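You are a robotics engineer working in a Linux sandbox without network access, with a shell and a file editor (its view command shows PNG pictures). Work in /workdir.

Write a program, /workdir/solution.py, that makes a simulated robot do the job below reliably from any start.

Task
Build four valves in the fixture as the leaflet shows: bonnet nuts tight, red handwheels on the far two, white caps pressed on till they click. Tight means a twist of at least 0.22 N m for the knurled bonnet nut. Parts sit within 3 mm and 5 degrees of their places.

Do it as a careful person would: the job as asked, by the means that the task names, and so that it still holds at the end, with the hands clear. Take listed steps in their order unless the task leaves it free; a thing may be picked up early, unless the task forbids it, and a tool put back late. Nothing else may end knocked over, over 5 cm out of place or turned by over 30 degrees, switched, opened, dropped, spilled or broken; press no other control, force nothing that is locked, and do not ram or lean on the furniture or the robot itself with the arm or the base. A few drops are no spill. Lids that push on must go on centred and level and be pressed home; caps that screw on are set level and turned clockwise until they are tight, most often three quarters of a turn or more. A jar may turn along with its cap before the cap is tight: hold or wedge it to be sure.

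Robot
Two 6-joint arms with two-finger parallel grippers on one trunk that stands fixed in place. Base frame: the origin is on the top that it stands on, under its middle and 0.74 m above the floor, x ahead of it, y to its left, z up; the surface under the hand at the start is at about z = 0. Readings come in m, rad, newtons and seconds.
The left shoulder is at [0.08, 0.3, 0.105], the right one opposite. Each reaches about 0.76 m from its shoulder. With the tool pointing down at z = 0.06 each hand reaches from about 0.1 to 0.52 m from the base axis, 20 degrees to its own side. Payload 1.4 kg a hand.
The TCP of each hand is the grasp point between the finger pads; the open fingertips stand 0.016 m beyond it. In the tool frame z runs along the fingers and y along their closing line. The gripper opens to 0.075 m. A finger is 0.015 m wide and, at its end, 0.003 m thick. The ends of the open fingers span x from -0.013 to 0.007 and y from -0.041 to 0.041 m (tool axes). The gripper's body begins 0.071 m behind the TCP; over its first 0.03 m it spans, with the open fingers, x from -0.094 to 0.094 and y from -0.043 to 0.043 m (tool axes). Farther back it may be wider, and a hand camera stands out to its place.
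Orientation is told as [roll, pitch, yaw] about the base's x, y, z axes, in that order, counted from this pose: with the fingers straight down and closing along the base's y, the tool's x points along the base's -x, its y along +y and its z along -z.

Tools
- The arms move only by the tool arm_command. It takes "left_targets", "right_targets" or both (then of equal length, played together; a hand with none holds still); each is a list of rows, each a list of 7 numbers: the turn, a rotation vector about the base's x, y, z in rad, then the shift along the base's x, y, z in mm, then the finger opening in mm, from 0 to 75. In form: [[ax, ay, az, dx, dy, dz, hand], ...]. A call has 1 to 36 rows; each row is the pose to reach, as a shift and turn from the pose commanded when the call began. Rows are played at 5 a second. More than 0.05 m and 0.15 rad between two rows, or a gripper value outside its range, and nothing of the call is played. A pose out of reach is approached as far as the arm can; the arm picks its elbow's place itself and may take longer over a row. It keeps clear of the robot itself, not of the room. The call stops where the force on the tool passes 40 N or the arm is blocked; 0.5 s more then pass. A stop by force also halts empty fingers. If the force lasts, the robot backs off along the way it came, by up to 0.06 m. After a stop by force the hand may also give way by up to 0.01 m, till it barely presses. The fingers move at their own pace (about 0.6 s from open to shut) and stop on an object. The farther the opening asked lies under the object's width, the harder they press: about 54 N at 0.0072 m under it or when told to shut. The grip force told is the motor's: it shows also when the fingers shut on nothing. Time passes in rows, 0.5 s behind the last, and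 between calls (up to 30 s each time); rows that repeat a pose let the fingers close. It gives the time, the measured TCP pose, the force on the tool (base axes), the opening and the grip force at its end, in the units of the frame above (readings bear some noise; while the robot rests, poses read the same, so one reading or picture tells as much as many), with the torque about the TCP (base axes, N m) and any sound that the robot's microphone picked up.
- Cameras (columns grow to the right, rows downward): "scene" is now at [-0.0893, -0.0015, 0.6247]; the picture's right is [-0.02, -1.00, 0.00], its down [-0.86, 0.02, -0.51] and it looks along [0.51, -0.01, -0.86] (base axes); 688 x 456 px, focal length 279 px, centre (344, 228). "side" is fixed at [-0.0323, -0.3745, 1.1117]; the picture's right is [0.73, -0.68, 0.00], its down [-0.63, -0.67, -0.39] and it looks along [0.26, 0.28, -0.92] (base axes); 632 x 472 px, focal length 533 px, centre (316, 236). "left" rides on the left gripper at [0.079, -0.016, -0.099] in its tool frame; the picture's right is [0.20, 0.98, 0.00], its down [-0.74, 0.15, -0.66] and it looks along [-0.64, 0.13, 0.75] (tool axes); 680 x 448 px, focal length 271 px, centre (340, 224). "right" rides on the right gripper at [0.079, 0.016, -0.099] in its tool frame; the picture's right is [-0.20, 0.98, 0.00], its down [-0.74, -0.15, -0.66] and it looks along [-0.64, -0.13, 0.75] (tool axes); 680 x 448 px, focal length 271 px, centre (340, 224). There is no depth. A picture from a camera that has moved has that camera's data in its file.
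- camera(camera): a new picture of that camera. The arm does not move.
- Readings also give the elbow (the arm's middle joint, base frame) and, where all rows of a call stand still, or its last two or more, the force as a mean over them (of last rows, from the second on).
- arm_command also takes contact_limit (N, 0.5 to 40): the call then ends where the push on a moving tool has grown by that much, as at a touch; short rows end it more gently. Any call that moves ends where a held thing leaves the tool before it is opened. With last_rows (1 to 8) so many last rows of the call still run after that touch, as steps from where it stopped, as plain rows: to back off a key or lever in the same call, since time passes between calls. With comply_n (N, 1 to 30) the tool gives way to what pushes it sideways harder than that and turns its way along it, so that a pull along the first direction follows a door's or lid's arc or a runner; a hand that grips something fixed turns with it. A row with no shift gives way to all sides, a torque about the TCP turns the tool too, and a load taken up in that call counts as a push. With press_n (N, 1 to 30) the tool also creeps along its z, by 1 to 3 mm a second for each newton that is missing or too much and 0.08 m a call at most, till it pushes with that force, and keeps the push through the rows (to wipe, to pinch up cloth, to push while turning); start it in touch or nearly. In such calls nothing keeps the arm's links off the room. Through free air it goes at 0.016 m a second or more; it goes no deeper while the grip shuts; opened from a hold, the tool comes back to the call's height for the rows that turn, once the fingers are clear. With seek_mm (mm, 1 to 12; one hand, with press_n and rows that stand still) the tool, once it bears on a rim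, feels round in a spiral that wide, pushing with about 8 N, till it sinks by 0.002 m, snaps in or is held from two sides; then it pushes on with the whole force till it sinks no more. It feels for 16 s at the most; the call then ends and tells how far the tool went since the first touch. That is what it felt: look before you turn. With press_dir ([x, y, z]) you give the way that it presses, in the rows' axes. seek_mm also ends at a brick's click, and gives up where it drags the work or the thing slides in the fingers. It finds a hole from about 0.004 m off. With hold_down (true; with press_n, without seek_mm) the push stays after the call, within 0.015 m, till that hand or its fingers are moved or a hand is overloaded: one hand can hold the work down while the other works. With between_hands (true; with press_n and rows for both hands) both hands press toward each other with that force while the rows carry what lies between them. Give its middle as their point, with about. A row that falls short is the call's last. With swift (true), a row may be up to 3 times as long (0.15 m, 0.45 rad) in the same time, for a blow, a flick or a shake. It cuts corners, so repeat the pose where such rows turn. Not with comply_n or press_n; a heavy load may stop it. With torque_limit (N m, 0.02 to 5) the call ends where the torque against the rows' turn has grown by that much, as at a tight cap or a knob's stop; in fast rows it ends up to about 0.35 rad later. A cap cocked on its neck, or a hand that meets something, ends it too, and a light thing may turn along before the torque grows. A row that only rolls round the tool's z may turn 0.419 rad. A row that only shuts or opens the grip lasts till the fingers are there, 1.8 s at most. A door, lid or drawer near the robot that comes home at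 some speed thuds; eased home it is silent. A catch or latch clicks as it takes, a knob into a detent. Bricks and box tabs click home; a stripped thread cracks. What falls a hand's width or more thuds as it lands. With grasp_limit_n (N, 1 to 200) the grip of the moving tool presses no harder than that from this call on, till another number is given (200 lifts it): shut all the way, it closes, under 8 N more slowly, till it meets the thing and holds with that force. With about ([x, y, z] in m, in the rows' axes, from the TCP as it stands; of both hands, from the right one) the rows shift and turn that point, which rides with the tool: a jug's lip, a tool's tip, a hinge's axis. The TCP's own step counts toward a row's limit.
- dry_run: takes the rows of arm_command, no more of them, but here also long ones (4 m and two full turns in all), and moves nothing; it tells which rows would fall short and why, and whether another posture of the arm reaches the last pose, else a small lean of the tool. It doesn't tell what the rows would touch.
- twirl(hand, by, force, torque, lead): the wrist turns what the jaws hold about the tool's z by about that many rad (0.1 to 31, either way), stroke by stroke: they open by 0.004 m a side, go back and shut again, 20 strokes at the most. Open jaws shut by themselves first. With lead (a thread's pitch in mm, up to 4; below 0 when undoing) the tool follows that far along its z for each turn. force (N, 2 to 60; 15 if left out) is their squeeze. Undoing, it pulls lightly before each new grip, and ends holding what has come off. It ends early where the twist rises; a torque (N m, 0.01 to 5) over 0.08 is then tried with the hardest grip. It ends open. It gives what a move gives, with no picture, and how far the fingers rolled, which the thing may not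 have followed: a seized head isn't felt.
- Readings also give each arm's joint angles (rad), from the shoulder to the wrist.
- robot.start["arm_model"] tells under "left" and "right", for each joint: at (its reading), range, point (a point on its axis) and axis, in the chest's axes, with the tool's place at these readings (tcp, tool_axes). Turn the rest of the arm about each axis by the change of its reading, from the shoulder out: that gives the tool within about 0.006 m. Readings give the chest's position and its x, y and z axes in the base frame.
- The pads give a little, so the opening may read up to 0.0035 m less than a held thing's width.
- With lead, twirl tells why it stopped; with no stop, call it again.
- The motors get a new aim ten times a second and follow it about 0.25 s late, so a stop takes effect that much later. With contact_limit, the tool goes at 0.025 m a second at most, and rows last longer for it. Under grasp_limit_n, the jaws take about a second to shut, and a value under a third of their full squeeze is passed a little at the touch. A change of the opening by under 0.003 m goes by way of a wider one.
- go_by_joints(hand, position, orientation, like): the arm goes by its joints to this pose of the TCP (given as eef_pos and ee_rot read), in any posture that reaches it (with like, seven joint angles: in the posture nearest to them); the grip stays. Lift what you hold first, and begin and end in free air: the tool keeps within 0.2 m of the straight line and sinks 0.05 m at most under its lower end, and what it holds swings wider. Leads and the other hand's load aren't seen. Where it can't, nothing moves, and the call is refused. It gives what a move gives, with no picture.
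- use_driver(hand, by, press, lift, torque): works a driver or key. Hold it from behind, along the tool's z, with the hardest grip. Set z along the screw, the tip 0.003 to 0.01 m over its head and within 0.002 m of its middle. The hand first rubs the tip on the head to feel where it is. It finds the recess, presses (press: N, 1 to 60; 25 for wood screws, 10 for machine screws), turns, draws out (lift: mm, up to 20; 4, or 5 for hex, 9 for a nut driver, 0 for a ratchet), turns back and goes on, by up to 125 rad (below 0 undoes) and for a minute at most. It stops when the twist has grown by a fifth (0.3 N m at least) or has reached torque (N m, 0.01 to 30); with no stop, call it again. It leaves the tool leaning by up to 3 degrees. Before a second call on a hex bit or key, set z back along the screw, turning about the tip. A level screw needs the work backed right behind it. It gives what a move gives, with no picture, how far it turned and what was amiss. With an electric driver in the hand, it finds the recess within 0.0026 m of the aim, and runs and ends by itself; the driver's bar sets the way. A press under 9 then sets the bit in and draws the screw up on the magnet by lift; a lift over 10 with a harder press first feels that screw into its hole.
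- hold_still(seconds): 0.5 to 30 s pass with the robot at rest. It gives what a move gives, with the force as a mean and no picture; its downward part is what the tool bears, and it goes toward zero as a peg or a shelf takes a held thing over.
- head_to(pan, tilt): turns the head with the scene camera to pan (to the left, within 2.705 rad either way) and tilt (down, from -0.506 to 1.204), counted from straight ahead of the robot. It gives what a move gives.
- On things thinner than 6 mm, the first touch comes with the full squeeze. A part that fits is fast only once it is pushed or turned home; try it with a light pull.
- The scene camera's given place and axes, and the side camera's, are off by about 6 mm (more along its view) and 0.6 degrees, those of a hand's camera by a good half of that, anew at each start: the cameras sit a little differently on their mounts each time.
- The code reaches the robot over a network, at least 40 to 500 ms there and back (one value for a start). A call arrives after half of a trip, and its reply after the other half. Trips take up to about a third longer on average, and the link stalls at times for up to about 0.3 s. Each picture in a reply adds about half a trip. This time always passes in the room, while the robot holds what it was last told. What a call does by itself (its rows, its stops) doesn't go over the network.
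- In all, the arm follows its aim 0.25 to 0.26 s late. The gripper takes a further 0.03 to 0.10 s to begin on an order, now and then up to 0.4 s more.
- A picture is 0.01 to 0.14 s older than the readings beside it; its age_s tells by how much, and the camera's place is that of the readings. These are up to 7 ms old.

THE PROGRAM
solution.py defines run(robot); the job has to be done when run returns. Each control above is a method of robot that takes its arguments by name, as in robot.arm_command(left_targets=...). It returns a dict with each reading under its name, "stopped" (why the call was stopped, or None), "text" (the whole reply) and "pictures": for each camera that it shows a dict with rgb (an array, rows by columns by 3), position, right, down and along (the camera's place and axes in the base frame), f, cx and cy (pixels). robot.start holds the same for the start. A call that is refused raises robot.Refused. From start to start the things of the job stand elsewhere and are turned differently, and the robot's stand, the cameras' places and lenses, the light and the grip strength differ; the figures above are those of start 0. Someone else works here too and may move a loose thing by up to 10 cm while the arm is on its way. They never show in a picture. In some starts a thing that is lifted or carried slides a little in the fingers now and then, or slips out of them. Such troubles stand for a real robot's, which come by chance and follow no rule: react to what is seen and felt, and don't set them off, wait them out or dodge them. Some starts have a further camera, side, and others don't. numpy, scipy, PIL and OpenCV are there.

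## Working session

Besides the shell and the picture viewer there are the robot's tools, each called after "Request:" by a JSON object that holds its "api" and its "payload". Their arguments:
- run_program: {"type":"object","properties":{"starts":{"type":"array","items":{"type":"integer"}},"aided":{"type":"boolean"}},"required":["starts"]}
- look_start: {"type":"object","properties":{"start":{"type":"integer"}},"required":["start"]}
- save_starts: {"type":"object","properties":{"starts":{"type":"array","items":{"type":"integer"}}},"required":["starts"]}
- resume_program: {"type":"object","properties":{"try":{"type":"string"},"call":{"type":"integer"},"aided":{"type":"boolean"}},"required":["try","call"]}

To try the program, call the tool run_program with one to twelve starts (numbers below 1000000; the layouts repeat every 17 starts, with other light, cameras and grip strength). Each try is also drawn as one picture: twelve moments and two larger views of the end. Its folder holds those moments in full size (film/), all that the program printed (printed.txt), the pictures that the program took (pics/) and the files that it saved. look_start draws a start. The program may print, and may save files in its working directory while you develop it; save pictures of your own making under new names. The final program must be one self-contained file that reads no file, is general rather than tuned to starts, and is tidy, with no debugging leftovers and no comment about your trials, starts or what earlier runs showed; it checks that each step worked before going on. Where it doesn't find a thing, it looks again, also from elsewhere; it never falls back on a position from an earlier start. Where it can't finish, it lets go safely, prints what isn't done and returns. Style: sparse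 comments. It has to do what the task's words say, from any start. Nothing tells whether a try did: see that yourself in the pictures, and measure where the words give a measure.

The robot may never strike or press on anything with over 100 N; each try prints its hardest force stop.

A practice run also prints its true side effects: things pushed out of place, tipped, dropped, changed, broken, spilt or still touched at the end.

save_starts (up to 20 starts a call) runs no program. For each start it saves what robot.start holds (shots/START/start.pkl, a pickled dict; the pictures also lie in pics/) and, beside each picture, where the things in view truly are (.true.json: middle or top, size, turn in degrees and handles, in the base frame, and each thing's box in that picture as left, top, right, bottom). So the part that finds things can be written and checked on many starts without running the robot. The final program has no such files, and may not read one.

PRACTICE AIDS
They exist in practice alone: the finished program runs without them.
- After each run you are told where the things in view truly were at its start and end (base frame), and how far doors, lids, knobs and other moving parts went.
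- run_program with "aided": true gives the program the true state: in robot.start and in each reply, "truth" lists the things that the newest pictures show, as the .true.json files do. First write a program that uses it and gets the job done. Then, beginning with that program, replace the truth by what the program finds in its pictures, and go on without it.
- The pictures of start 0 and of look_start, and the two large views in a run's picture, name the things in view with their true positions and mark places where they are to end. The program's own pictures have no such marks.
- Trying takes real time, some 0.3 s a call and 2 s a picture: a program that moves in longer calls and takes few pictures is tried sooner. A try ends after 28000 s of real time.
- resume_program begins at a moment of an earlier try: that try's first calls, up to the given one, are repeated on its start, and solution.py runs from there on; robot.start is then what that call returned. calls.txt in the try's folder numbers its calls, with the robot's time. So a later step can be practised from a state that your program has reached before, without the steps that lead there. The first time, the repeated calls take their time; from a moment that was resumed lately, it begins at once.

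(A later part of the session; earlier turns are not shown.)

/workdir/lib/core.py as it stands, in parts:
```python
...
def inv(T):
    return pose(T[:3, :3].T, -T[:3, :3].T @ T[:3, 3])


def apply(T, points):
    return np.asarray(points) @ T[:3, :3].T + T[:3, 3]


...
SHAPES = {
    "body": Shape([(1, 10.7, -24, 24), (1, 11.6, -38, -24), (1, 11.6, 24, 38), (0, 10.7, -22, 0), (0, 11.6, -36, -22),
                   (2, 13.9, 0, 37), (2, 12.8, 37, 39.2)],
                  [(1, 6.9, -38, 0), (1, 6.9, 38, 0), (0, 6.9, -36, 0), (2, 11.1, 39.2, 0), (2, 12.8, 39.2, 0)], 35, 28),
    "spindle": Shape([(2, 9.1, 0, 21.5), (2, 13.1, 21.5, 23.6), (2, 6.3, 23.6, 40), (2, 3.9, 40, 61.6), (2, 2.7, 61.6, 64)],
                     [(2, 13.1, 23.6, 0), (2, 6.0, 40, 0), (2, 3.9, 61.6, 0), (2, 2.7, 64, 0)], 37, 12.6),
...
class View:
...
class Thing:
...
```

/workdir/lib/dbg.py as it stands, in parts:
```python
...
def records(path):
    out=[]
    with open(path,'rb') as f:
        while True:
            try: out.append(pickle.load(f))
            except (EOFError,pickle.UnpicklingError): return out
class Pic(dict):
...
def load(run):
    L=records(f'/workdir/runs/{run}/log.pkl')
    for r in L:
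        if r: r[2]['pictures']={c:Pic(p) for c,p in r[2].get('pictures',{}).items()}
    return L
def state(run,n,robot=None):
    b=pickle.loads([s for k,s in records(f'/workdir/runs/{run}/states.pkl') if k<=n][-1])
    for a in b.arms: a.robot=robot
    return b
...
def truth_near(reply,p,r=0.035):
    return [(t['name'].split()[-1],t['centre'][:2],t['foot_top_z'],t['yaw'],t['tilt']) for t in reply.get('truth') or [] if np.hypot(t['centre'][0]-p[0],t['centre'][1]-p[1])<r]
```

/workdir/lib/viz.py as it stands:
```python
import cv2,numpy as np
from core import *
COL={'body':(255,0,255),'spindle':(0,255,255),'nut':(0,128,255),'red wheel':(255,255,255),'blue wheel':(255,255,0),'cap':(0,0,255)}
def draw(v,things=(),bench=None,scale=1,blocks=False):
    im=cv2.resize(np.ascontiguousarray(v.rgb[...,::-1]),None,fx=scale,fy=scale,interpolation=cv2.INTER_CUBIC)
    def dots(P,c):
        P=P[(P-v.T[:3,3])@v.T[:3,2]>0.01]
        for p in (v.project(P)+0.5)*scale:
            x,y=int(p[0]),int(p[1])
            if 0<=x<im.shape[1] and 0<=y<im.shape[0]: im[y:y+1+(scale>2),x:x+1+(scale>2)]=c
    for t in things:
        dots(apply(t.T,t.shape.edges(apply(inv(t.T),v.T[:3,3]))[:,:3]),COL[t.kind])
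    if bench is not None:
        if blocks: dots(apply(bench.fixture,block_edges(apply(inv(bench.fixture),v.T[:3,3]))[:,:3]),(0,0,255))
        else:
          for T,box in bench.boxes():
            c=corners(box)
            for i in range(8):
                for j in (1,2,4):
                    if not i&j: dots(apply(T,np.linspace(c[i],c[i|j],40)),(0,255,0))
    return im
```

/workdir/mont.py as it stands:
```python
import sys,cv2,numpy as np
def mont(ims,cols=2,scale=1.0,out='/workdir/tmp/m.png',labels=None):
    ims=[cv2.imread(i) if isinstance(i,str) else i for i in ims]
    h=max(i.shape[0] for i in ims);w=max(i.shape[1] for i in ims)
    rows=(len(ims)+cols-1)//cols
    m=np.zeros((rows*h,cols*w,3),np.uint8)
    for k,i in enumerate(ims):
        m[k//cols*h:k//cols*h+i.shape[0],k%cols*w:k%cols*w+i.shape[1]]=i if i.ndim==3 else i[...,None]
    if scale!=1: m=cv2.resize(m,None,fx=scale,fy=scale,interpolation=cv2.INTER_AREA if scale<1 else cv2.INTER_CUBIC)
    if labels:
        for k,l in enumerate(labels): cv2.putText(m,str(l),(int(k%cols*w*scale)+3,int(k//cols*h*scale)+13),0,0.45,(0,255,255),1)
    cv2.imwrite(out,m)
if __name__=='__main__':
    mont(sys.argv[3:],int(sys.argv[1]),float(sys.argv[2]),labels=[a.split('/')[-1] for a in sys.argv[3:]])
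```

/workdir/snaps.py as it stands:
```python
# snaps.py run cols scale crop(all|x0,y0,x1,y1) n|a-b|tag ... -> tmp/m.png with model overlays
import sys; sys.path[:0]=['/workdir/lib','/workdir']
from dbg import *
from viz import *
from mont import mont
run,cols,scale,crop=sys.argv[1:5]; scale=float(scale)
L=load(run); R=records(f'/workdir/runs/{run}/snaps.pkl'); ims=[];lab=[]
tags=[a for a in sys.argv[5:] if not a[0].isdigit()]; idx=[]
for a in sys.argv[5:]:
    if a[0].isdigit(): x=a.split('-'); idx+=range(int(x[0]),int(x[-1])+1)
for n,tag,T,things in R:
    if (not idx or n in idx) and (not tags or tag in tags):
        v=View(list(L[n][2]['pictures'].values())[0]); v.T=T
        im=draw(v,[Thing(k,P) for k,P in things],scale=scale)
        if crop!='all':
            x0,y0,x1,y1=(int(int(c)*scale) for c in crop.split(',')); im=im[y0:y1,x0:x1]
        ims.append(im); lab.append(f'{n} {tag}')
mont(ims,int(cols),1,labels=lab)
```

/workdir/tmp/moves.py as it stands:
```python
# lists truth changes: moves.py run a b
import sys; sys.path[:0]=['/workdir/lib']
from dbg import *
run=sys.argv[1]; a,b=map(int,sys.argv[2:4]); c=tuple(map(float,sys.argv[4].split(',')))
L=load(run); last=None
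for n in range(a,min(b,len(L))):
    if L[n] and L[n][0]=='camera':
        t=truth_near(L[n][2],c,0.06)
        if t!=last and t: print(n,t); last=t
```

```bash
cd /workdir && sed -n '/^698 GO/,/^732 GO/p' runs/013_start2/trace.txt | cut -c1-160; sed -n '/^1354 GO/,/^1433 /p' runs/013_start4/trace.txt | cut -c1-160;  python3 tmp/moves.py 013_start2 712 1710 0.274,0.105 | cut -c1-330 | head -8; python3 snaps.py 013_start2 3 2.5 200,60,460,330 660-760 hold held
```

```text
698 GO left cap [486.8 216.4 7.6]
701 hover cap True cap [486.8 216.4 7.6] [-0.25 -1.02 0.21] 1.17 0.00
701 plan 1.51 2 [259.2 103.5 96.0] lean 0.21
704 close look [0.31 -0.40 -0.31] 0.22 0.86
706 grip 15.60 [-0.41 -0.14 -0.54] [-0.19 0.75 -0.37 -0.54 -0.01 -0.11]
707 held [-0.28 -0.22 -0.01] 0.21 0.00 0.89
710 sight [0.18 0.71 -0.02]
710 hold 0.24 0.59 [1.7 -0.2 6.8] [0.00 -0.18 -0.00]
710 mounted spindle 2 [0.00 0.00 0.00] 0.00 0.00 0
712 aligned 0 [0.00 0.00 0.00] [0.4 -0.3 14.6]
713 sink 16.02 [-1.61 -2.08 0.66] [0.00 -1.00 1.60]
714 sink 10.69 [-1.26 -1.76 1.93] [0.10 -0.60 2.60]
715 sink 10.22 [-1.1 -1.8 6.8] [4.6 -3.8 7.7]
715 sunk [1.94 -0.42 2.23]
716 press 0.01 125.33 False
717 press 0.02 124.97 False
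718 press 0.03 124.41 False
719 press 0.04 109.14 False
719 TROUBLE the cap does not click
723 hold 0.06 0.26 [-8.5 -0.1 -0.9] [0.00 -0.24 0.00]
725 sink 9.95 [-1.49 -2.09 1.95] [0.20 0.10 1.30]
726 sink 7.63 [-1.26 -1.07 1.39] [2.3 -6.4 1.1]
727 sink 5.84 [-0.94 -1.07 1.91] [-0.70 -0.20 0.90]
728 sink 3.53 [-1.33 -1.16 1.40] [0.30 -0.60 0.50]
729 sink 1.63 [-0.50 -1.44 1.80] [-0.30 -0.20 0.70]
730 sink -0.71 [-0.89 -1.63 1.37] [0.10 1.00 0.80]
732 GO left cap [404.4 131.7 7.6]
1354 GO left cap [493.4 412.8 8.1]
1356 hover cap True cap [493.4 412.8 8.1] [-0.31 1.44 0.70] 1.18 0.00
1356 plan 1.27 3 [270.3 192.0 96.0] lean 0.21
1359 close look [-0.69 -0.20 -0.13] 1.41 0.78
1361 grip 16.00 [-0.16 -1.27 -1.36] [0.25 0.75 -0.37 -0.54 -0.10 -0.49]
1362 held [-0.16 -1.09 0.07] 1.48 0.01 0.60
1365 sight [-0.24 1.36 0.28]
1365 hold 0.09 0.40 [-3.16 -0.04 1.07] [0.00 -0.28 0.00]
1365 mounted spindle 3 [-0.11 -0.02 0.00] 0.00 0.79 34
1367 aligned 0 [0.00 0.00 0.00] [-0.5 -0.2 13.7]
1368 sink 14.73 [-0.55 0.55 1.30] [-5.4 2.3 -2.9]
1369 sink 10.52 [-1.3 0.1 4.1] [3.10 0.20 2.80]
1370 sink 9.74 [-1.3 0.1 7.5] [3.6 -0.3 6.6]
1370 sunk [0.01 -1.29 1.75]
1371 press 0.01 117.83 False
1372 press 0.02 117.43 False
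1373 press 0.03 116.61 False
1374    >> arm_command ['heard: snap']
1374 press 0.04 112.17 True
1375    >> arm_command ['heard: pop']
1377 sight [0.91 -1.35 -0.29]
1377 mounted cap 3 [-0.62 0.71 1.45] 0.00 0.94 45
1377 GO left cap [282.7 427.9 7.5]
1379 hover cap True cap [282.7 427.9 7.5] [-1.04 -0.51 1.16] 1.12 0.00
1379 plan 1.54 2 [269.3 302.0 96.0] lean 0.21
1382 close look [0.07 -0.95 -0.26] 1.15 0.78
1384 grip 15.60 [-0.83 -0.02 -1.68] [0.50 0.04 0.63 -0.82 -0.10 -0.49]
1385 held [-0.57 -0.52 -0.21] 0.94 0.00 0.45
1388 sight [-0.11 0.99 0.03]
1388 hold 0.18 0.33 [-4.2 -0.2 2.3] [0.00 -0.28 0.00]
1388 mounted spindle 2 [-0.39 -0.21 -0.01] 0.00 0.83 38
1390 aligned 0 [0.00 0.00 0.00] [0.2 0.6 12.9]
1391 sink 15.55 [0.96 -0.57 -0.53] [2.50 0.70 0.40]
1392 sink 10.75 [0.80 -0.36 -0.04] [2.20 -0.10 1.70]
1393 sink 9.25 [0.9 -0.8 3.3] [2.0 0.9 4.0]
1394 sink 9.16 [1.1 -0.8 4.7] [2.9 0.5 4.2]
1394 sunk [0.77 -0.62 1.18]
1395 press 0.01 118.45 False
1396 press 0.02 118.11 False
1397    >> arm_command ['heard: snap']
1397 press 0.03 115.41 True
1400 sight [1.27 -0.34 -0.20]
1400 mounted cap 2 [-0.76 -0.07 0.15] 0.00 0.94 45
1400 GO left cap [293.9 481.2 8.6]
1402 hover cap True cap [293.9 481.2 8.6] [1.06 1.06 -0.19] 1.14 0.00
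1402 plan 1.74 0 [365.3 302.9 96.0] lean 0.20
1405 close look [-1.28 -0.80 -0.29] 0.85 0.80
1407 grip 15.60 [0.57 1.18 0.56] [0.64 0.19 0.45 -0.78 -0.12 -0.62]
1408 held [-0.05 -0.28 0.16] 1.00 0.01 0.60
1411 sight [0.53 0.98 -0.37]
1411 hold 0.12 0.52 [-3.2 0.2 0.2] [-0.00 -0.31 -0.00]
1411 mounted spindle 0 [0.23 -0.43 0.02] 0.00 0.84 37
1411 TROUBLE the way is out of reach
1415 hold 0.35 0.56 [-2.4 -0.2 5.1] [0.00 -0.31 0.00]
1417 sink 9.69 [-0.25 -0.95 1.69] [0.50 -1.80 1.30]
1418 sink 6.69 [-0.04 -1.85 1.89] [-0.80 0.50 0.70]
1419 sink 5.67 [0.3 -1.4 3.9] [-0.10 -0.10 1.80]
1421 GO left cap [160.1 436.6 8.5]
1423 hover cap True cap [160.1 436.6 8.5] [-0.57 2.78 -0.01] 1.15 0.00
1423 plan 1.25 0 [365.3 302.9 96.0] lean 0.21
1426 close look [-0.28 -0.53 -0.42] 0.80 0.75
1429 grip 16.00 [0.50 0.18 -1.36] [0.89 -0.29 0.91 -0.72 -0.15 -0.87]
1430 held [0.35 -0.84 0.14] 0.94 0.00 0.58
1433 sight [0.56 1.13 -0.48]
723 [('body', [0.261, 0.106], [0.014, 0.065], -90.0, 0), ('spindle', [0.273, 0.106], [0.043, 0.107], 155.0, 0), ('handwheel', [0.273, 0.106], [0.083, 0.097], -96.0, 0), ('nut', [0.273, 0.106], [0.057, 0.075], 140.0, 0)]
757 [('body', [0.261, 0.106], [0.014, 0.065], -90.0, 0), ('spindle', [0.273, 0.106], [0.043, 0.107], 155.0, 0), ('handwheel', [0.273, 0.106], [0.083, 0.097], -96.0, 0), ('nut', [0.273, 0.106], [0.057, 0.075], 140.0, 0), ('cap', [0.268, 0.105], [0.119, 0.139], -92.0, 91)]
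770 [('body', [0.281, 0.102], [0.009, 0.078], -90.0, 63), ('spindle', [0.318, 0.103], [0.019, 0.079], 134.0, 63), ('nut', [0.31, 0.102], [0.017, 0.072], 119.0, 63)]
801 [('body', [0.281, 0.102], [0.009, 0.078], -90.0, 63), ('spindle', [0.318, 0.103], [0.019, 0.079], 134.0, 63), ('nut', [0.31, 0.102], [0.017, 0.072], 119.0, 63), ('cap', [0.267, 0.103], [0.117, 0.14], -119.0, 89)]
814 [('body', [0.281, 0.102], [0.009, 0.078], -90.0, 64), ('spindle', [0.318, 0.102], [0.019, 0.078], 133.0, 64), ('nut', [0.31, 0.102], [0.017, 0.071], 119.0, 64)]
842 [('body', [0.281, 0.102], [0.009, 0.078], -90.0, 64), ('spindle', [0.318, 0.102], [0.019, 0.078], 133.0, 64), ('nut', [0.31, 0.102], [0.017, 0.071], 119.0, 64), ('cap', [0.27, 0.106], [0.121, 0.136], -65.0, 178)]
857 [('body', [0.281, 0.103], [0.009, 0.078], -90.0, 63), ('spindle', [0.318, 0.103], [0.019, 0.079], 134.0, 63), ('nut', [0.31, 0.103], [0.017, 0.072], 119.0, 63)]
885 [('body', [0.281, 0.103], [0.009, 0.078], -90.0, 63), ('spindle', [0.318, 0.103], [0.019, 0.079], 134.0, 63), ('nut', [0.31, 0.103], [0.017, 0.072], 119.0, 63), ('cap', [0.274, 0.103], [0.119, 0.134], -35.0, 179)]
```

View /workdir/tmp/m.png

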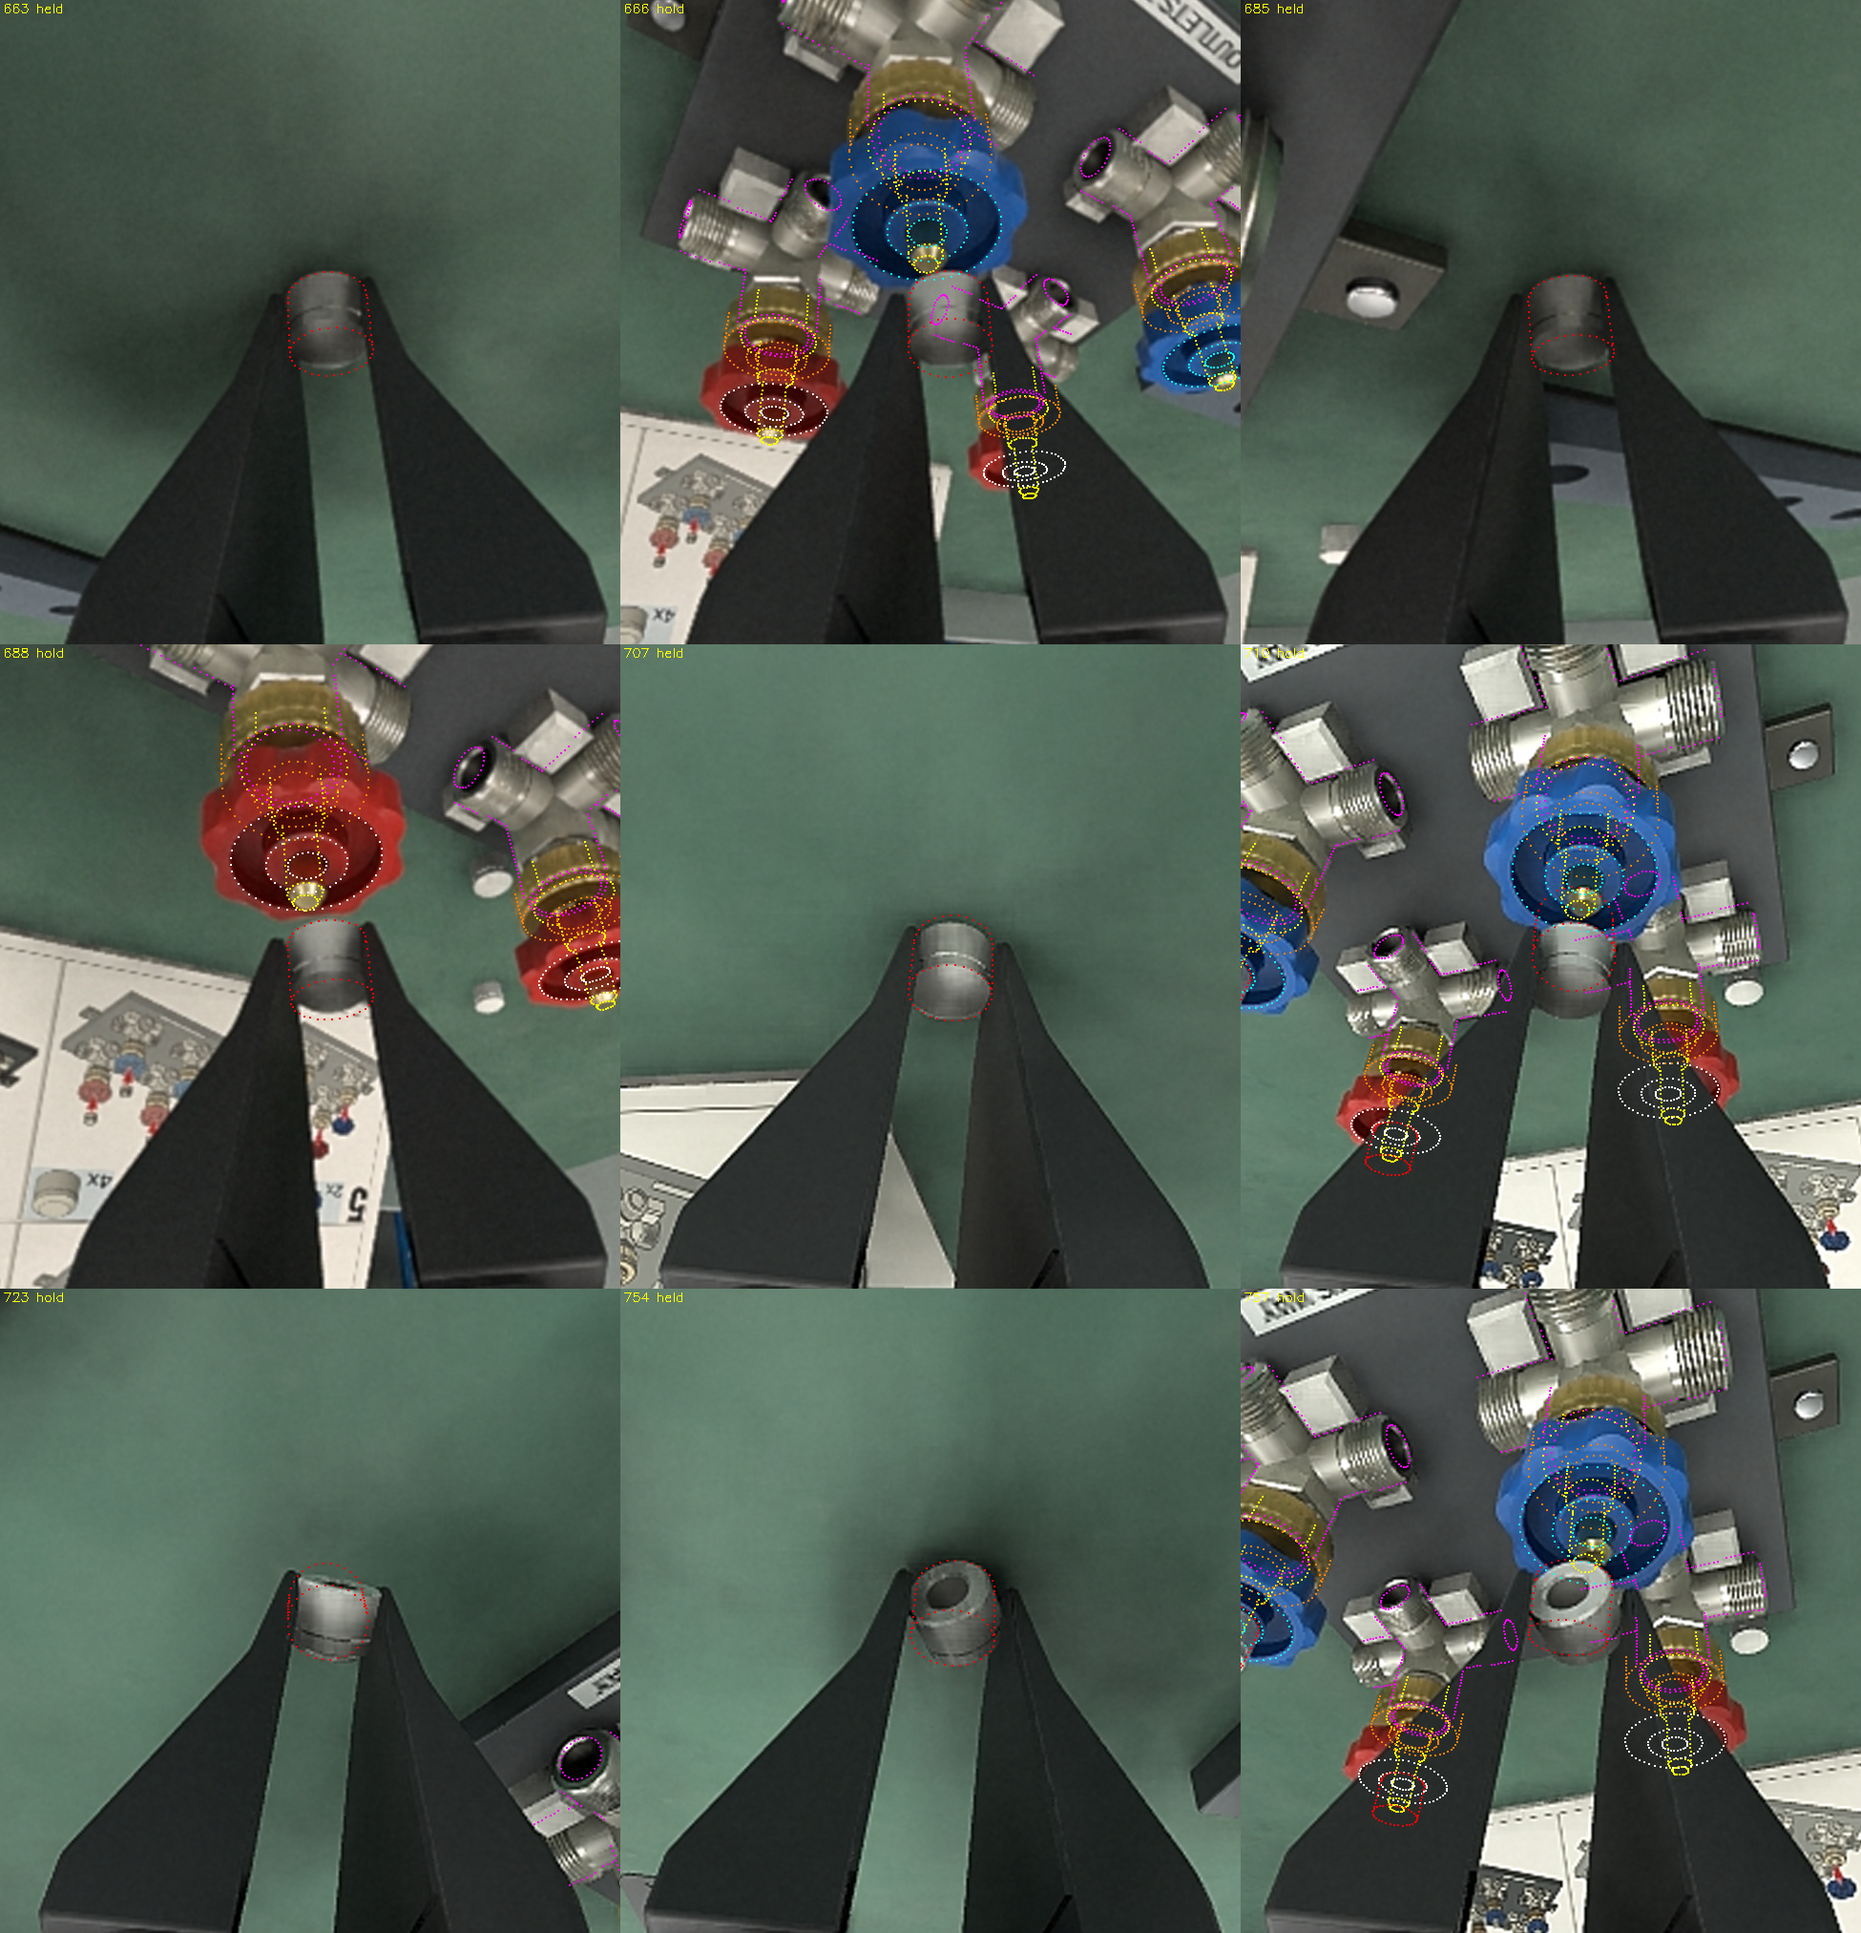

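```bash
cd /workdir && cat > tmp/holddata.py <<'E'
import sys; sys.path[:0]=['/workdir/lib','/workdir']
from dbg import *
from core import *
for run in sys.argv[1:]:
    out=[]
    L=load(run); R=records(f'/workdir/runs/{run}/snaps.pkl'); b=state(run,80)
    for n,tag,T,things in R:
        if things and tag in('close','held','hold','mounted'):
            side,p=list(L[n][2]['pictures'].items())[0]
            out.append(dict(run=run,n=n,tag=tag,T=T,kind=things[0][0],P=things[0][1],others=things[1:],side=side,pic=Pic(p),width=L[n-1][2].get(side+'_gripper_width'),truth=L[n][2].get('truth'),fixture=b.fixture,mount=[a.mount for a in b.arms if a.side==side][0]))
    pickle.dump(out,open(f'/workdir/tmp/H_{run}.pkl','wb')); print(len(out))
E
python3 tmp/holddata.py 013_start1 013_start2 013_start4 013_start5 007_start6
cat > tmp/h1.py <<'E'
import sys; sys.path[:0]=['/workdir/lib','/workdir']
from dbg import *
from core import *
for run in sys.argv[1:]:
    D=pickle.load(open(f'tmp/H_{run}.pkl','rb'))
    ms=[d for d in D if d['tag']=='mounted' and d['kind']=='spindle']
    def tr(d,off=0):
        c=[t for t in d['truth'] if d['kind'].split()[-1] in t['name'].split()[-1] and np.linalg.norm(np.array(t['centre'])+off-apply(d['P'],SHAPES[d['kind']].middle))<0.03]
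        return c and c[0]
    off=np.median([d['P'][:3,3]-tr(d)['centre'] for d in ms if tr(d)],0)*[1,1,0] if ms else np.zeros(3)
    ref=None
    for d in D:
        t=tr(d,off)
        if d['tag'] in('held','hold'):
            rel=apply(d['mount']@inv(d['T']),t['centre']+off)*1000 if t else None
            if d['tag']=='held': ref=rel,d['width']
            elif rel is not None and ref[0] is not None and d['n']<720: print(run[-2:],d['n'],d['kind'],(rel-ref[0]).round(1),'tilt',t['tilt'],'w',round((d['width']-ref[1])*1000,1),end=' | ')
    print()
L=load('013_start4'); print(L[106][1]); print(L[106][2]['text']); print(truth_near(L[105][2],(0.167,0.244)),truth_near(L[114][2],(0.167,0.244)))
E
python3 tmp/h1.py 013_start2 013_start4 013_start5 007_start6
```

```text
8
219
206
142
32
t2 83 body [-0.8 -1.3 -0.4] tilt 2 w 0.0 | t2 104 body [ 1.5 -1.6  1.2] tilt 2 w 0.0 | t2 127 body [ 0.4  1.7 -0.4] tilt 2 w 0.0 | t2 145 body [-1.5 -1.5  0.3] tilt 1 w 0.0 | t2 167 spindle [-2.  -2.4 -0.8] tilt 1 w 0.0 | t2 191 spindle [-1.5 -1.1 -0.7] tilt 1 w 0.0 | t2 211 spindle [-2.2 -0.9  0.4] tilt 1 w 0.0 | t2 231 spindle [-0.9  0.2 -0.1] tilt 1 w -0.4 | t2 251 nut [ 0.2 -0.4 -0.2] tilt 1 w 0.0 | t2 348 nut [-2.1 -0.6  0.5] tilt 1 w 0.0 | t2 582 red wheel [-1.3 -0.3  0.9] tilt 0 w 0.0 | t2 601 red wheel [-1.8  0.3  0.8] tilt 0 w 0.0 | t2 623 blue wheel [-0.4  0.6  0. ] tilt 1 w 0.0 | t2 644 blue wheel [ 0.1  0.4 -0.1] tilt 0 w 0.0 | t2 666 cap [-0.8 -3.3 -1. ] tilt 1 w 0.0 | t2 710 cap [-2.3 -1.8 -0.2] tilt 1 w 0.0 | 
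t4 85 body [-2.1  1.   1.1] tilt 2 w 0.0 | t4 124 body [ 0.6 -1.3  0. ] tilt 1 w 0.0 | t4 252 body [-0.1 -3.9  0.1] tilt 1 w 0.0 | t4 278 body [-0.9  2.6 -2.2] tilt 2 w 0.0 | t4 301 spindle [ 3.3  3.3 -3.1] tilt 1 w 0.0 | t4 323 spindle [-0.1  1.3 -0.4] tilt 1 w 0.0 | t4 347 spindle [ 1.1 -1.8 -1.9] tilt 1 w 0.0 | t4 367 spindle [ 2.  -0.7 -0.6] tilt 0 w 0.0 | t4 509 nut [-0.  -2.7  0.4] tilt 1 w 0.0 | t4 618 nut [-2.5  3.2 -0. ] tilt 1 w 0.0 | 
t5 83 body [-0.9  2.   1.3] tilt 1 w 0.0 | t5 114 body [-0.   1.9  1.8] tilt 2 w 0.0 | t5 236 body [-0.1  3.5  0.4] tilt 2 w 0.0 | t5 254 body [-1.6  1.1  2.3] tilt 1 w 0.0 | t5 274 body [ 0.3 -0.9 -0.7] tilt 1 w 0.0 | t5 295 body [0.8 0.1 0.4] tilt 1 w 0.0 | t5 317 spindle [ 0.6 -1.1  0.4] tilt 1 w 0.0 | t5 337 spindle [-1.1 -0.5 -0.4] tilt 1 w 0.0 | t5 361 spindle [0.  0.1 0. ] tilt 2 w 0.0 | 
t6 83 body [-6.8 -5.5  1.2] tilt 1 w -0.3 | t6 85 body [-6.6 -4.9  1.6] tilt 1 w -0.3 | t6 104 body [ 9.7 -0.1 -2.1] tilt 2 w 0.0 | t6 106 body [ 9.3  0.2 -2.2] tilt 1 w 0.0 | t6 127 body [ 1.6 -3.2 -0.8] tilt 1 w 0.0 | t6 129 body [ 1.8 -2.9 -0.9] tilt 1 w 0.0 | t6 150 body [-3.8  8.2 -0.9] tilt 1 w 0.0 | t6 152 body [-3.9  8.3 -0.8] tilt 2 w 0.0 | t6 174 spindle [-4.9  2.9 -0.2] tilt 1 w 0.0 | t6 176 spindle [-5.2  3.  -0.1] tilt 1 w 0.0 | t6 202 spindle [-1.2  0.8  1.1] tilt 1 w 0.0 | t6 204 spindle [-1.7 -0.   0.3] tilt 1 w 0.0 | t6 226 spindle [-4.1  2.1  1.1] tilt 1 w 0.0 | t6 228 spindle [-4.1  1.6  0.1] tilt 1 w 0.0 | t6 246 spindle [-0.8 -0.3  0.9] tilt 0 w 0.0 | t6 248 spindle [-0.8 -0.6  1. ] tilt 1 w 0.0 | 
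{'left_targets': [[-1.9031578373242352e-06, 2.936932596275131e-05, 7.155070338467952e-07, 0.16122127976919698, 0.012845615549539335, 10.640342944207347, 0.0], [-7.935163417123837e-06, 4.7684557449020774e-05, 1.438540483409233e-06, 0.32300380748889745, 0.02558589067275241, 21.282485947993507, 0.0], [-1.783061188173028e-05, 5.582231393051011e-05, 2.160450357556824e-06, 0.48500551179811446, 0.03833662049410047, 31.926284217605517, 0.0]]}
clock: 140.7
left_eef_pos: [0.1771, 0.2464, 0.0826]
left_ee_rot: [0.023, -0.189, 0.536]
left_ft_force: [0.4, 1.3, -1.4]
left_torque: [-0.03, -0.01, -0.02]
left_gripper_width: 0.0
left_grasp_force: 40.3
left_joint angles: [0.374, -0.56, 0.0, 2.375, 1.23, 1.733, 0.904]
left_elbow: [-0.0521, 0.3437, 0.3292]
right_eef_pos: [0.0356, -0.491, 0.1506]
right_ee_rot: [-0.002, -0.077, -1.7]
right_ft_force: [-0.1, -0.7, 0.9]
right_torque: [-0.01, -0.03, 0.04]
right_gripper_width: 0.009
right_grasp_force: 0.0
right_joint angles: [-1.698, -0.201, 0.0, 1.894, 1.372, 1.573, 0.002]
right_elbow: [0.064, -0.2679, 0.3638]
left joints allow a turn about the tool's z of: [0.873, -1.047]
chest position: [0.0001, -0.0002, 0.1051]
chest axes: [[1.0, 0.0, 0.0], [0.0, 1.0, 0.0], [0.0, 0.0, 1.0]]
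head pan, tilt: [0.002, 1.15]
[('body', [0.167, 0.244], [0.0, 0.051], -82.0, 0)] [('body', [0.165, 0.246], [0.0, 0.051], -82.0, 0)]
```

```bash
cd /workdir && cat > tmp/h2.py <<'E'
import sys; sys.path[:0]=['/workdir/lib','/workdir']
from dbg import *
from viz import *
from mont import mont
run=sys.argv[1]; a,b=map(int,sys.argv[2:4])
D=[d for d in pickle.load(open(f'tmp/H_{run}.pkl','rb')) if d['tag'] in('held','hold') and (a<=d['n']<=b or (len(sys.argv)>4 and int(sys.argv[4])<=d['n']<=int(sys.argv[5])))]
ims=[];lab=[]
for d in D:
    v=View(d['pic']); v.T=np.eye(4)
    if d['tag']=='held': P=inv(d['T'])@d['P']
    ims.append(draw(v,[Thing(d['kind'],P)],scale=1.6)[150:390,430:665]); lab.append(f"{d['n']} {d['tag']}")
mont(ims,8,1,labels=lab)
E
python3 tmp/h2.py 013_start4 0 760 1270 1412
```

```text
(no output)
```

View /workdir/tmp/m.png

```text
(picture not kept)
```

```bash
cd /workdir
for s in 2 4 5; do awk '/GO/{p=($0~/nut/)} /SCREW/{p=0} p' runs/013_start$s/trace.txt | grep -E "plan|held|hold|mounted|sunk|sight" | awk '$1<700 || '$s'==5' | cut -c1-70 | sed 's/sunk //' | tr '\n' ';' | sed 's/;\([0-9]* plan\)/\n\1/g' | cut -c1-900; echo; done
```

```text
241 plan 3.83 2 [259.2 103.5 63.0] lean 0.11;248 held [0.19 0.13 0.14] 0.45 0.00 0.69;251 sight [-0.85 -0.16 -0.12];251 hold 0.68 0.68 [-0.05 -0.14 0.01] [-0.00 -0.00 0.00];251 mounted spindle 2 [-0.70 -1.46 -0.02] 0.00 0.80 61;256 [0.7 -0.1 9.8];260 [0.7 -1.1 9.7];266 [0.3 -0.9 9.9];269 [-0.4 -1.0 9.7];274 [-0.9 1.1 9.7];278 [0.9 -0.1 9.7];281 [1.6 0.5 9.8];286 [0.1 0.4 9.8];294 [-1.42 -0.05 0.07];297 sight [0.94 0.50 -0.26];297 mounted nut 2 [-0.55 -1.00 -0.72] 0.00 0.76 81
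339 plan 4.61 3 [259.0 -6.5 63.0] lean 0.40;345 held [0.42 -0.49 0.51] -0.41 0.00 0.71;348 sight [0.50 0.65 -0.20];348 hold 0.84 0.84 [0.05 -0.03 -0.02] [0.00 0.00 -0.00];348 mounted spindle 3 [-1.33 0.79 -0.04] 0.00 0.66 65;354 [1.9 -1.0 8.3];361 [1.88 -1.38 -1.23];364 sight [-0.10 0.13 0.10];364 mounted nut 3 [-0.13 -0.16 -0.96] 0.00 0.78 87
410 plan 1.65 1 [355.0 -6.7 63.0] lean 0.20;416 held [0.53 -0.11 0.30] -0.36 0.00 0.80;419 sight [0.60 -0.00 0.24];419 hold 0.71 0.71 [0.07 -0.32 -0.01] [0.00 0.01 -0.00];419 mounted spindle 1 [-0.48 -1.30 -0.03] 0.00 0.62 56;422 [-0.2 0.2 9.5];427 [-0.2 -0.3 9.4];433 [1.4 -0.3 9.5];439 [1.22 1.66 -0.45];442 sight [-0.59 0.81 -0.16];442 mounted nut 1 [0.07 -0.44 -0.41] 0.00 0.73 82
486 plan 4.72 0 [355.2 103.3 63.0] lean 0.40;492 held [0.45 0.45 0.10] -0.57 0.01 0.75;495 sight [0.59 1.12 -0.13];495 hold 0.80 0.80 [0.07 -0.18 -0.10] [0.00 0.00 -0.00];495 mounted spindle 0 [-0.76 0.56 -0.05] 0.00 0.89 100;502 [1.56 0.55 0.30];505 sight [-0.42 0.64 -0.11];505 mounted nut 0 [-0.47 0.76 -0.92] 0.00 0.65 72;

385 plan 1.30 2 [269.3 302.0 63.0] lean 0.20;391 held [-0.17 0.19 0.42] 0.51 0.00 0.87;394 sight [-0.49 0.61 -0.09];394 hold 0.67 0.79 [2.11 -0.32 -2.20] [-0.00 0.02 0.00];394 mounted spindle 2 [0.09 0.90 0.02] 0.00 0.92 82;399 [0.2 0.0 11.4];401 [-0.8 -0.2 11.4];405 [0.4 0.9 11.4];410 [0.7 0.1 11.3];416 [0.5 -2.0 11.2];423 [-1.3 1.2 11.3];428 [1.1 -1.5 11.6];431 [0.7 -1.7 11.3];436 [-1.0 -1.1 11.3];441 [2.3 0.0 11.6];446 [-0.0 2.3 11.3];454 [-1.7 -0.2 3.7];457 sight [0.74 -0.29 0.18];457 mounted nut 2 [0.17 0.06 0.47] 0.00 0.77 84
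500 plan 2.02 3 [270.3 192.0 63.0] lean 0.21;506 held [-0.29 -0.99 -0.18] 1.24 0.01 0.57;509 sight [-0.27 0.27 0.38];509 hold 0.65 0.65 [0.00 -0.01 0.23] [0.00 0.00 -0.00];509 mounted spindle 3 [-1.33 1.91 -0.05] 0.00 0.53 49;516 [-0.1 -0.7 10.7];520 [1.2 -1.0 10.9];523 [1.5 -0.1 10.9];526 [1.1 -0.1 10.7];531 [-0.7 0.9 10.9];538 [1.8 0.2 10.9];541 [2.4 -0.1 10.9];544 [2.4 -0.5 11.0];549 [0.5 1.1 10.8];554 [0.4 -1.5 10.7];560 [-1.49 -0.75 1.29];563 sight [-0.13 -0.22 0.13];563 mounted nut 3 [-0.56 0.37 -0.11] 0.00 0.78 86
609 plan 4.10 0 [365.3 302.9 63.0] lean 0.41;615 held [0.82 -0.56 0.03] 1.85 0.01 0.68;618 sight [0.67 0.20 -0.89];618 hold 0.63 0.63 [0.15 -0.07 0.20] [-0.00 0.01 0.00];618 mounted spindle 0 [0.12 -1.64 0.02] 0.00 0.80 76;624 [4.6 -0.1 9.9];630 [5.6 -0.2 10.3];635 [6.1 0.1 10.1];641 [-0.18 0.06 1.70];644 sight [0.08 1.51 -0.16];644 mounted nut 0 [0.28 -0.72 -0.56] 0.00 0.73 79
687 plan 28.07 None [160.0 0.0 0.0] lean 0.20;693 held [0.47 -0.55 0.46] 0.99 0.01 0.84;696 hold 0.75 0.75 [-0.04 0.03 0.07] [0.00 0.01 -0.00];

817 plan 1.46 2 [280.7 112.9 63.0] lean 0.21;823 held [-0.02 0.18 0.41] 0.70 0.00 0.92;826 sight [-0.53 -0.46 0.34];826 hold 0.62 0.62 [0.40 0.01 0.24] [0.00 -0.01 -0.00];826 mounted spindle 2 [0.01 -1.31 0.02] 0.00 0.75 62;833 [0.1 -1.4 9.4];841 [-0.85 -0.37 0.10];844 sight [0.25 0.84 -0.11];844 mounted nut 2 [-0.77 -0.83 0.08] 0.00 0.69 74
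889 plan 2.12 0 [376.7 113.2 63.0] lean 0.21;895 held [-0.29 -0.27 0.05] 1.46 0.01 0.57;898 sight [-0.10 -0.72 -0.90];898 hold 0.67 0.67 [0.17 -0.05 0.35] [0.00 0.01 -0.00];898 mounted spindle 0 [-0.38 0.91 -0.01] 0.00 0.76 63;903 [-0.0 -0.0 9.8];906 [0.4 -0.3 10.0];910 [0.1 0.8 9.7];914 [0.4 -0.1 9.7];920 [-0.6 -0.1 9.9];924 [0.5 -2.1 10.0];930 [-1.06 0.04 0.19];933 sight [1.07 1.31 -0.32];933 mounted nut 0 [0.23 0.51 -0.63] 0.00 0.72 78
981 plan 1.48 3 [281.1 2.9 63.0] lean 0.20;987 held [0.10 -0.31 0.64] -0.27 0.01 0.85;990 sight [0.30 -0.06 -0.24];990 hold 0.81 0.81 [-0.01 -0.07 -0.11] [0.00 0.01 -0.00];990 mounted spindle 3 [0.71 -1.60 -0.01] 0.00 0.79 69;1001 [0.96 0.96 -0.47];1004 sight [-0.71 0.02 0.17];1004 mounted nut 3 [-0.06 -0.57 0.30] 0.00 0.53 58;
```

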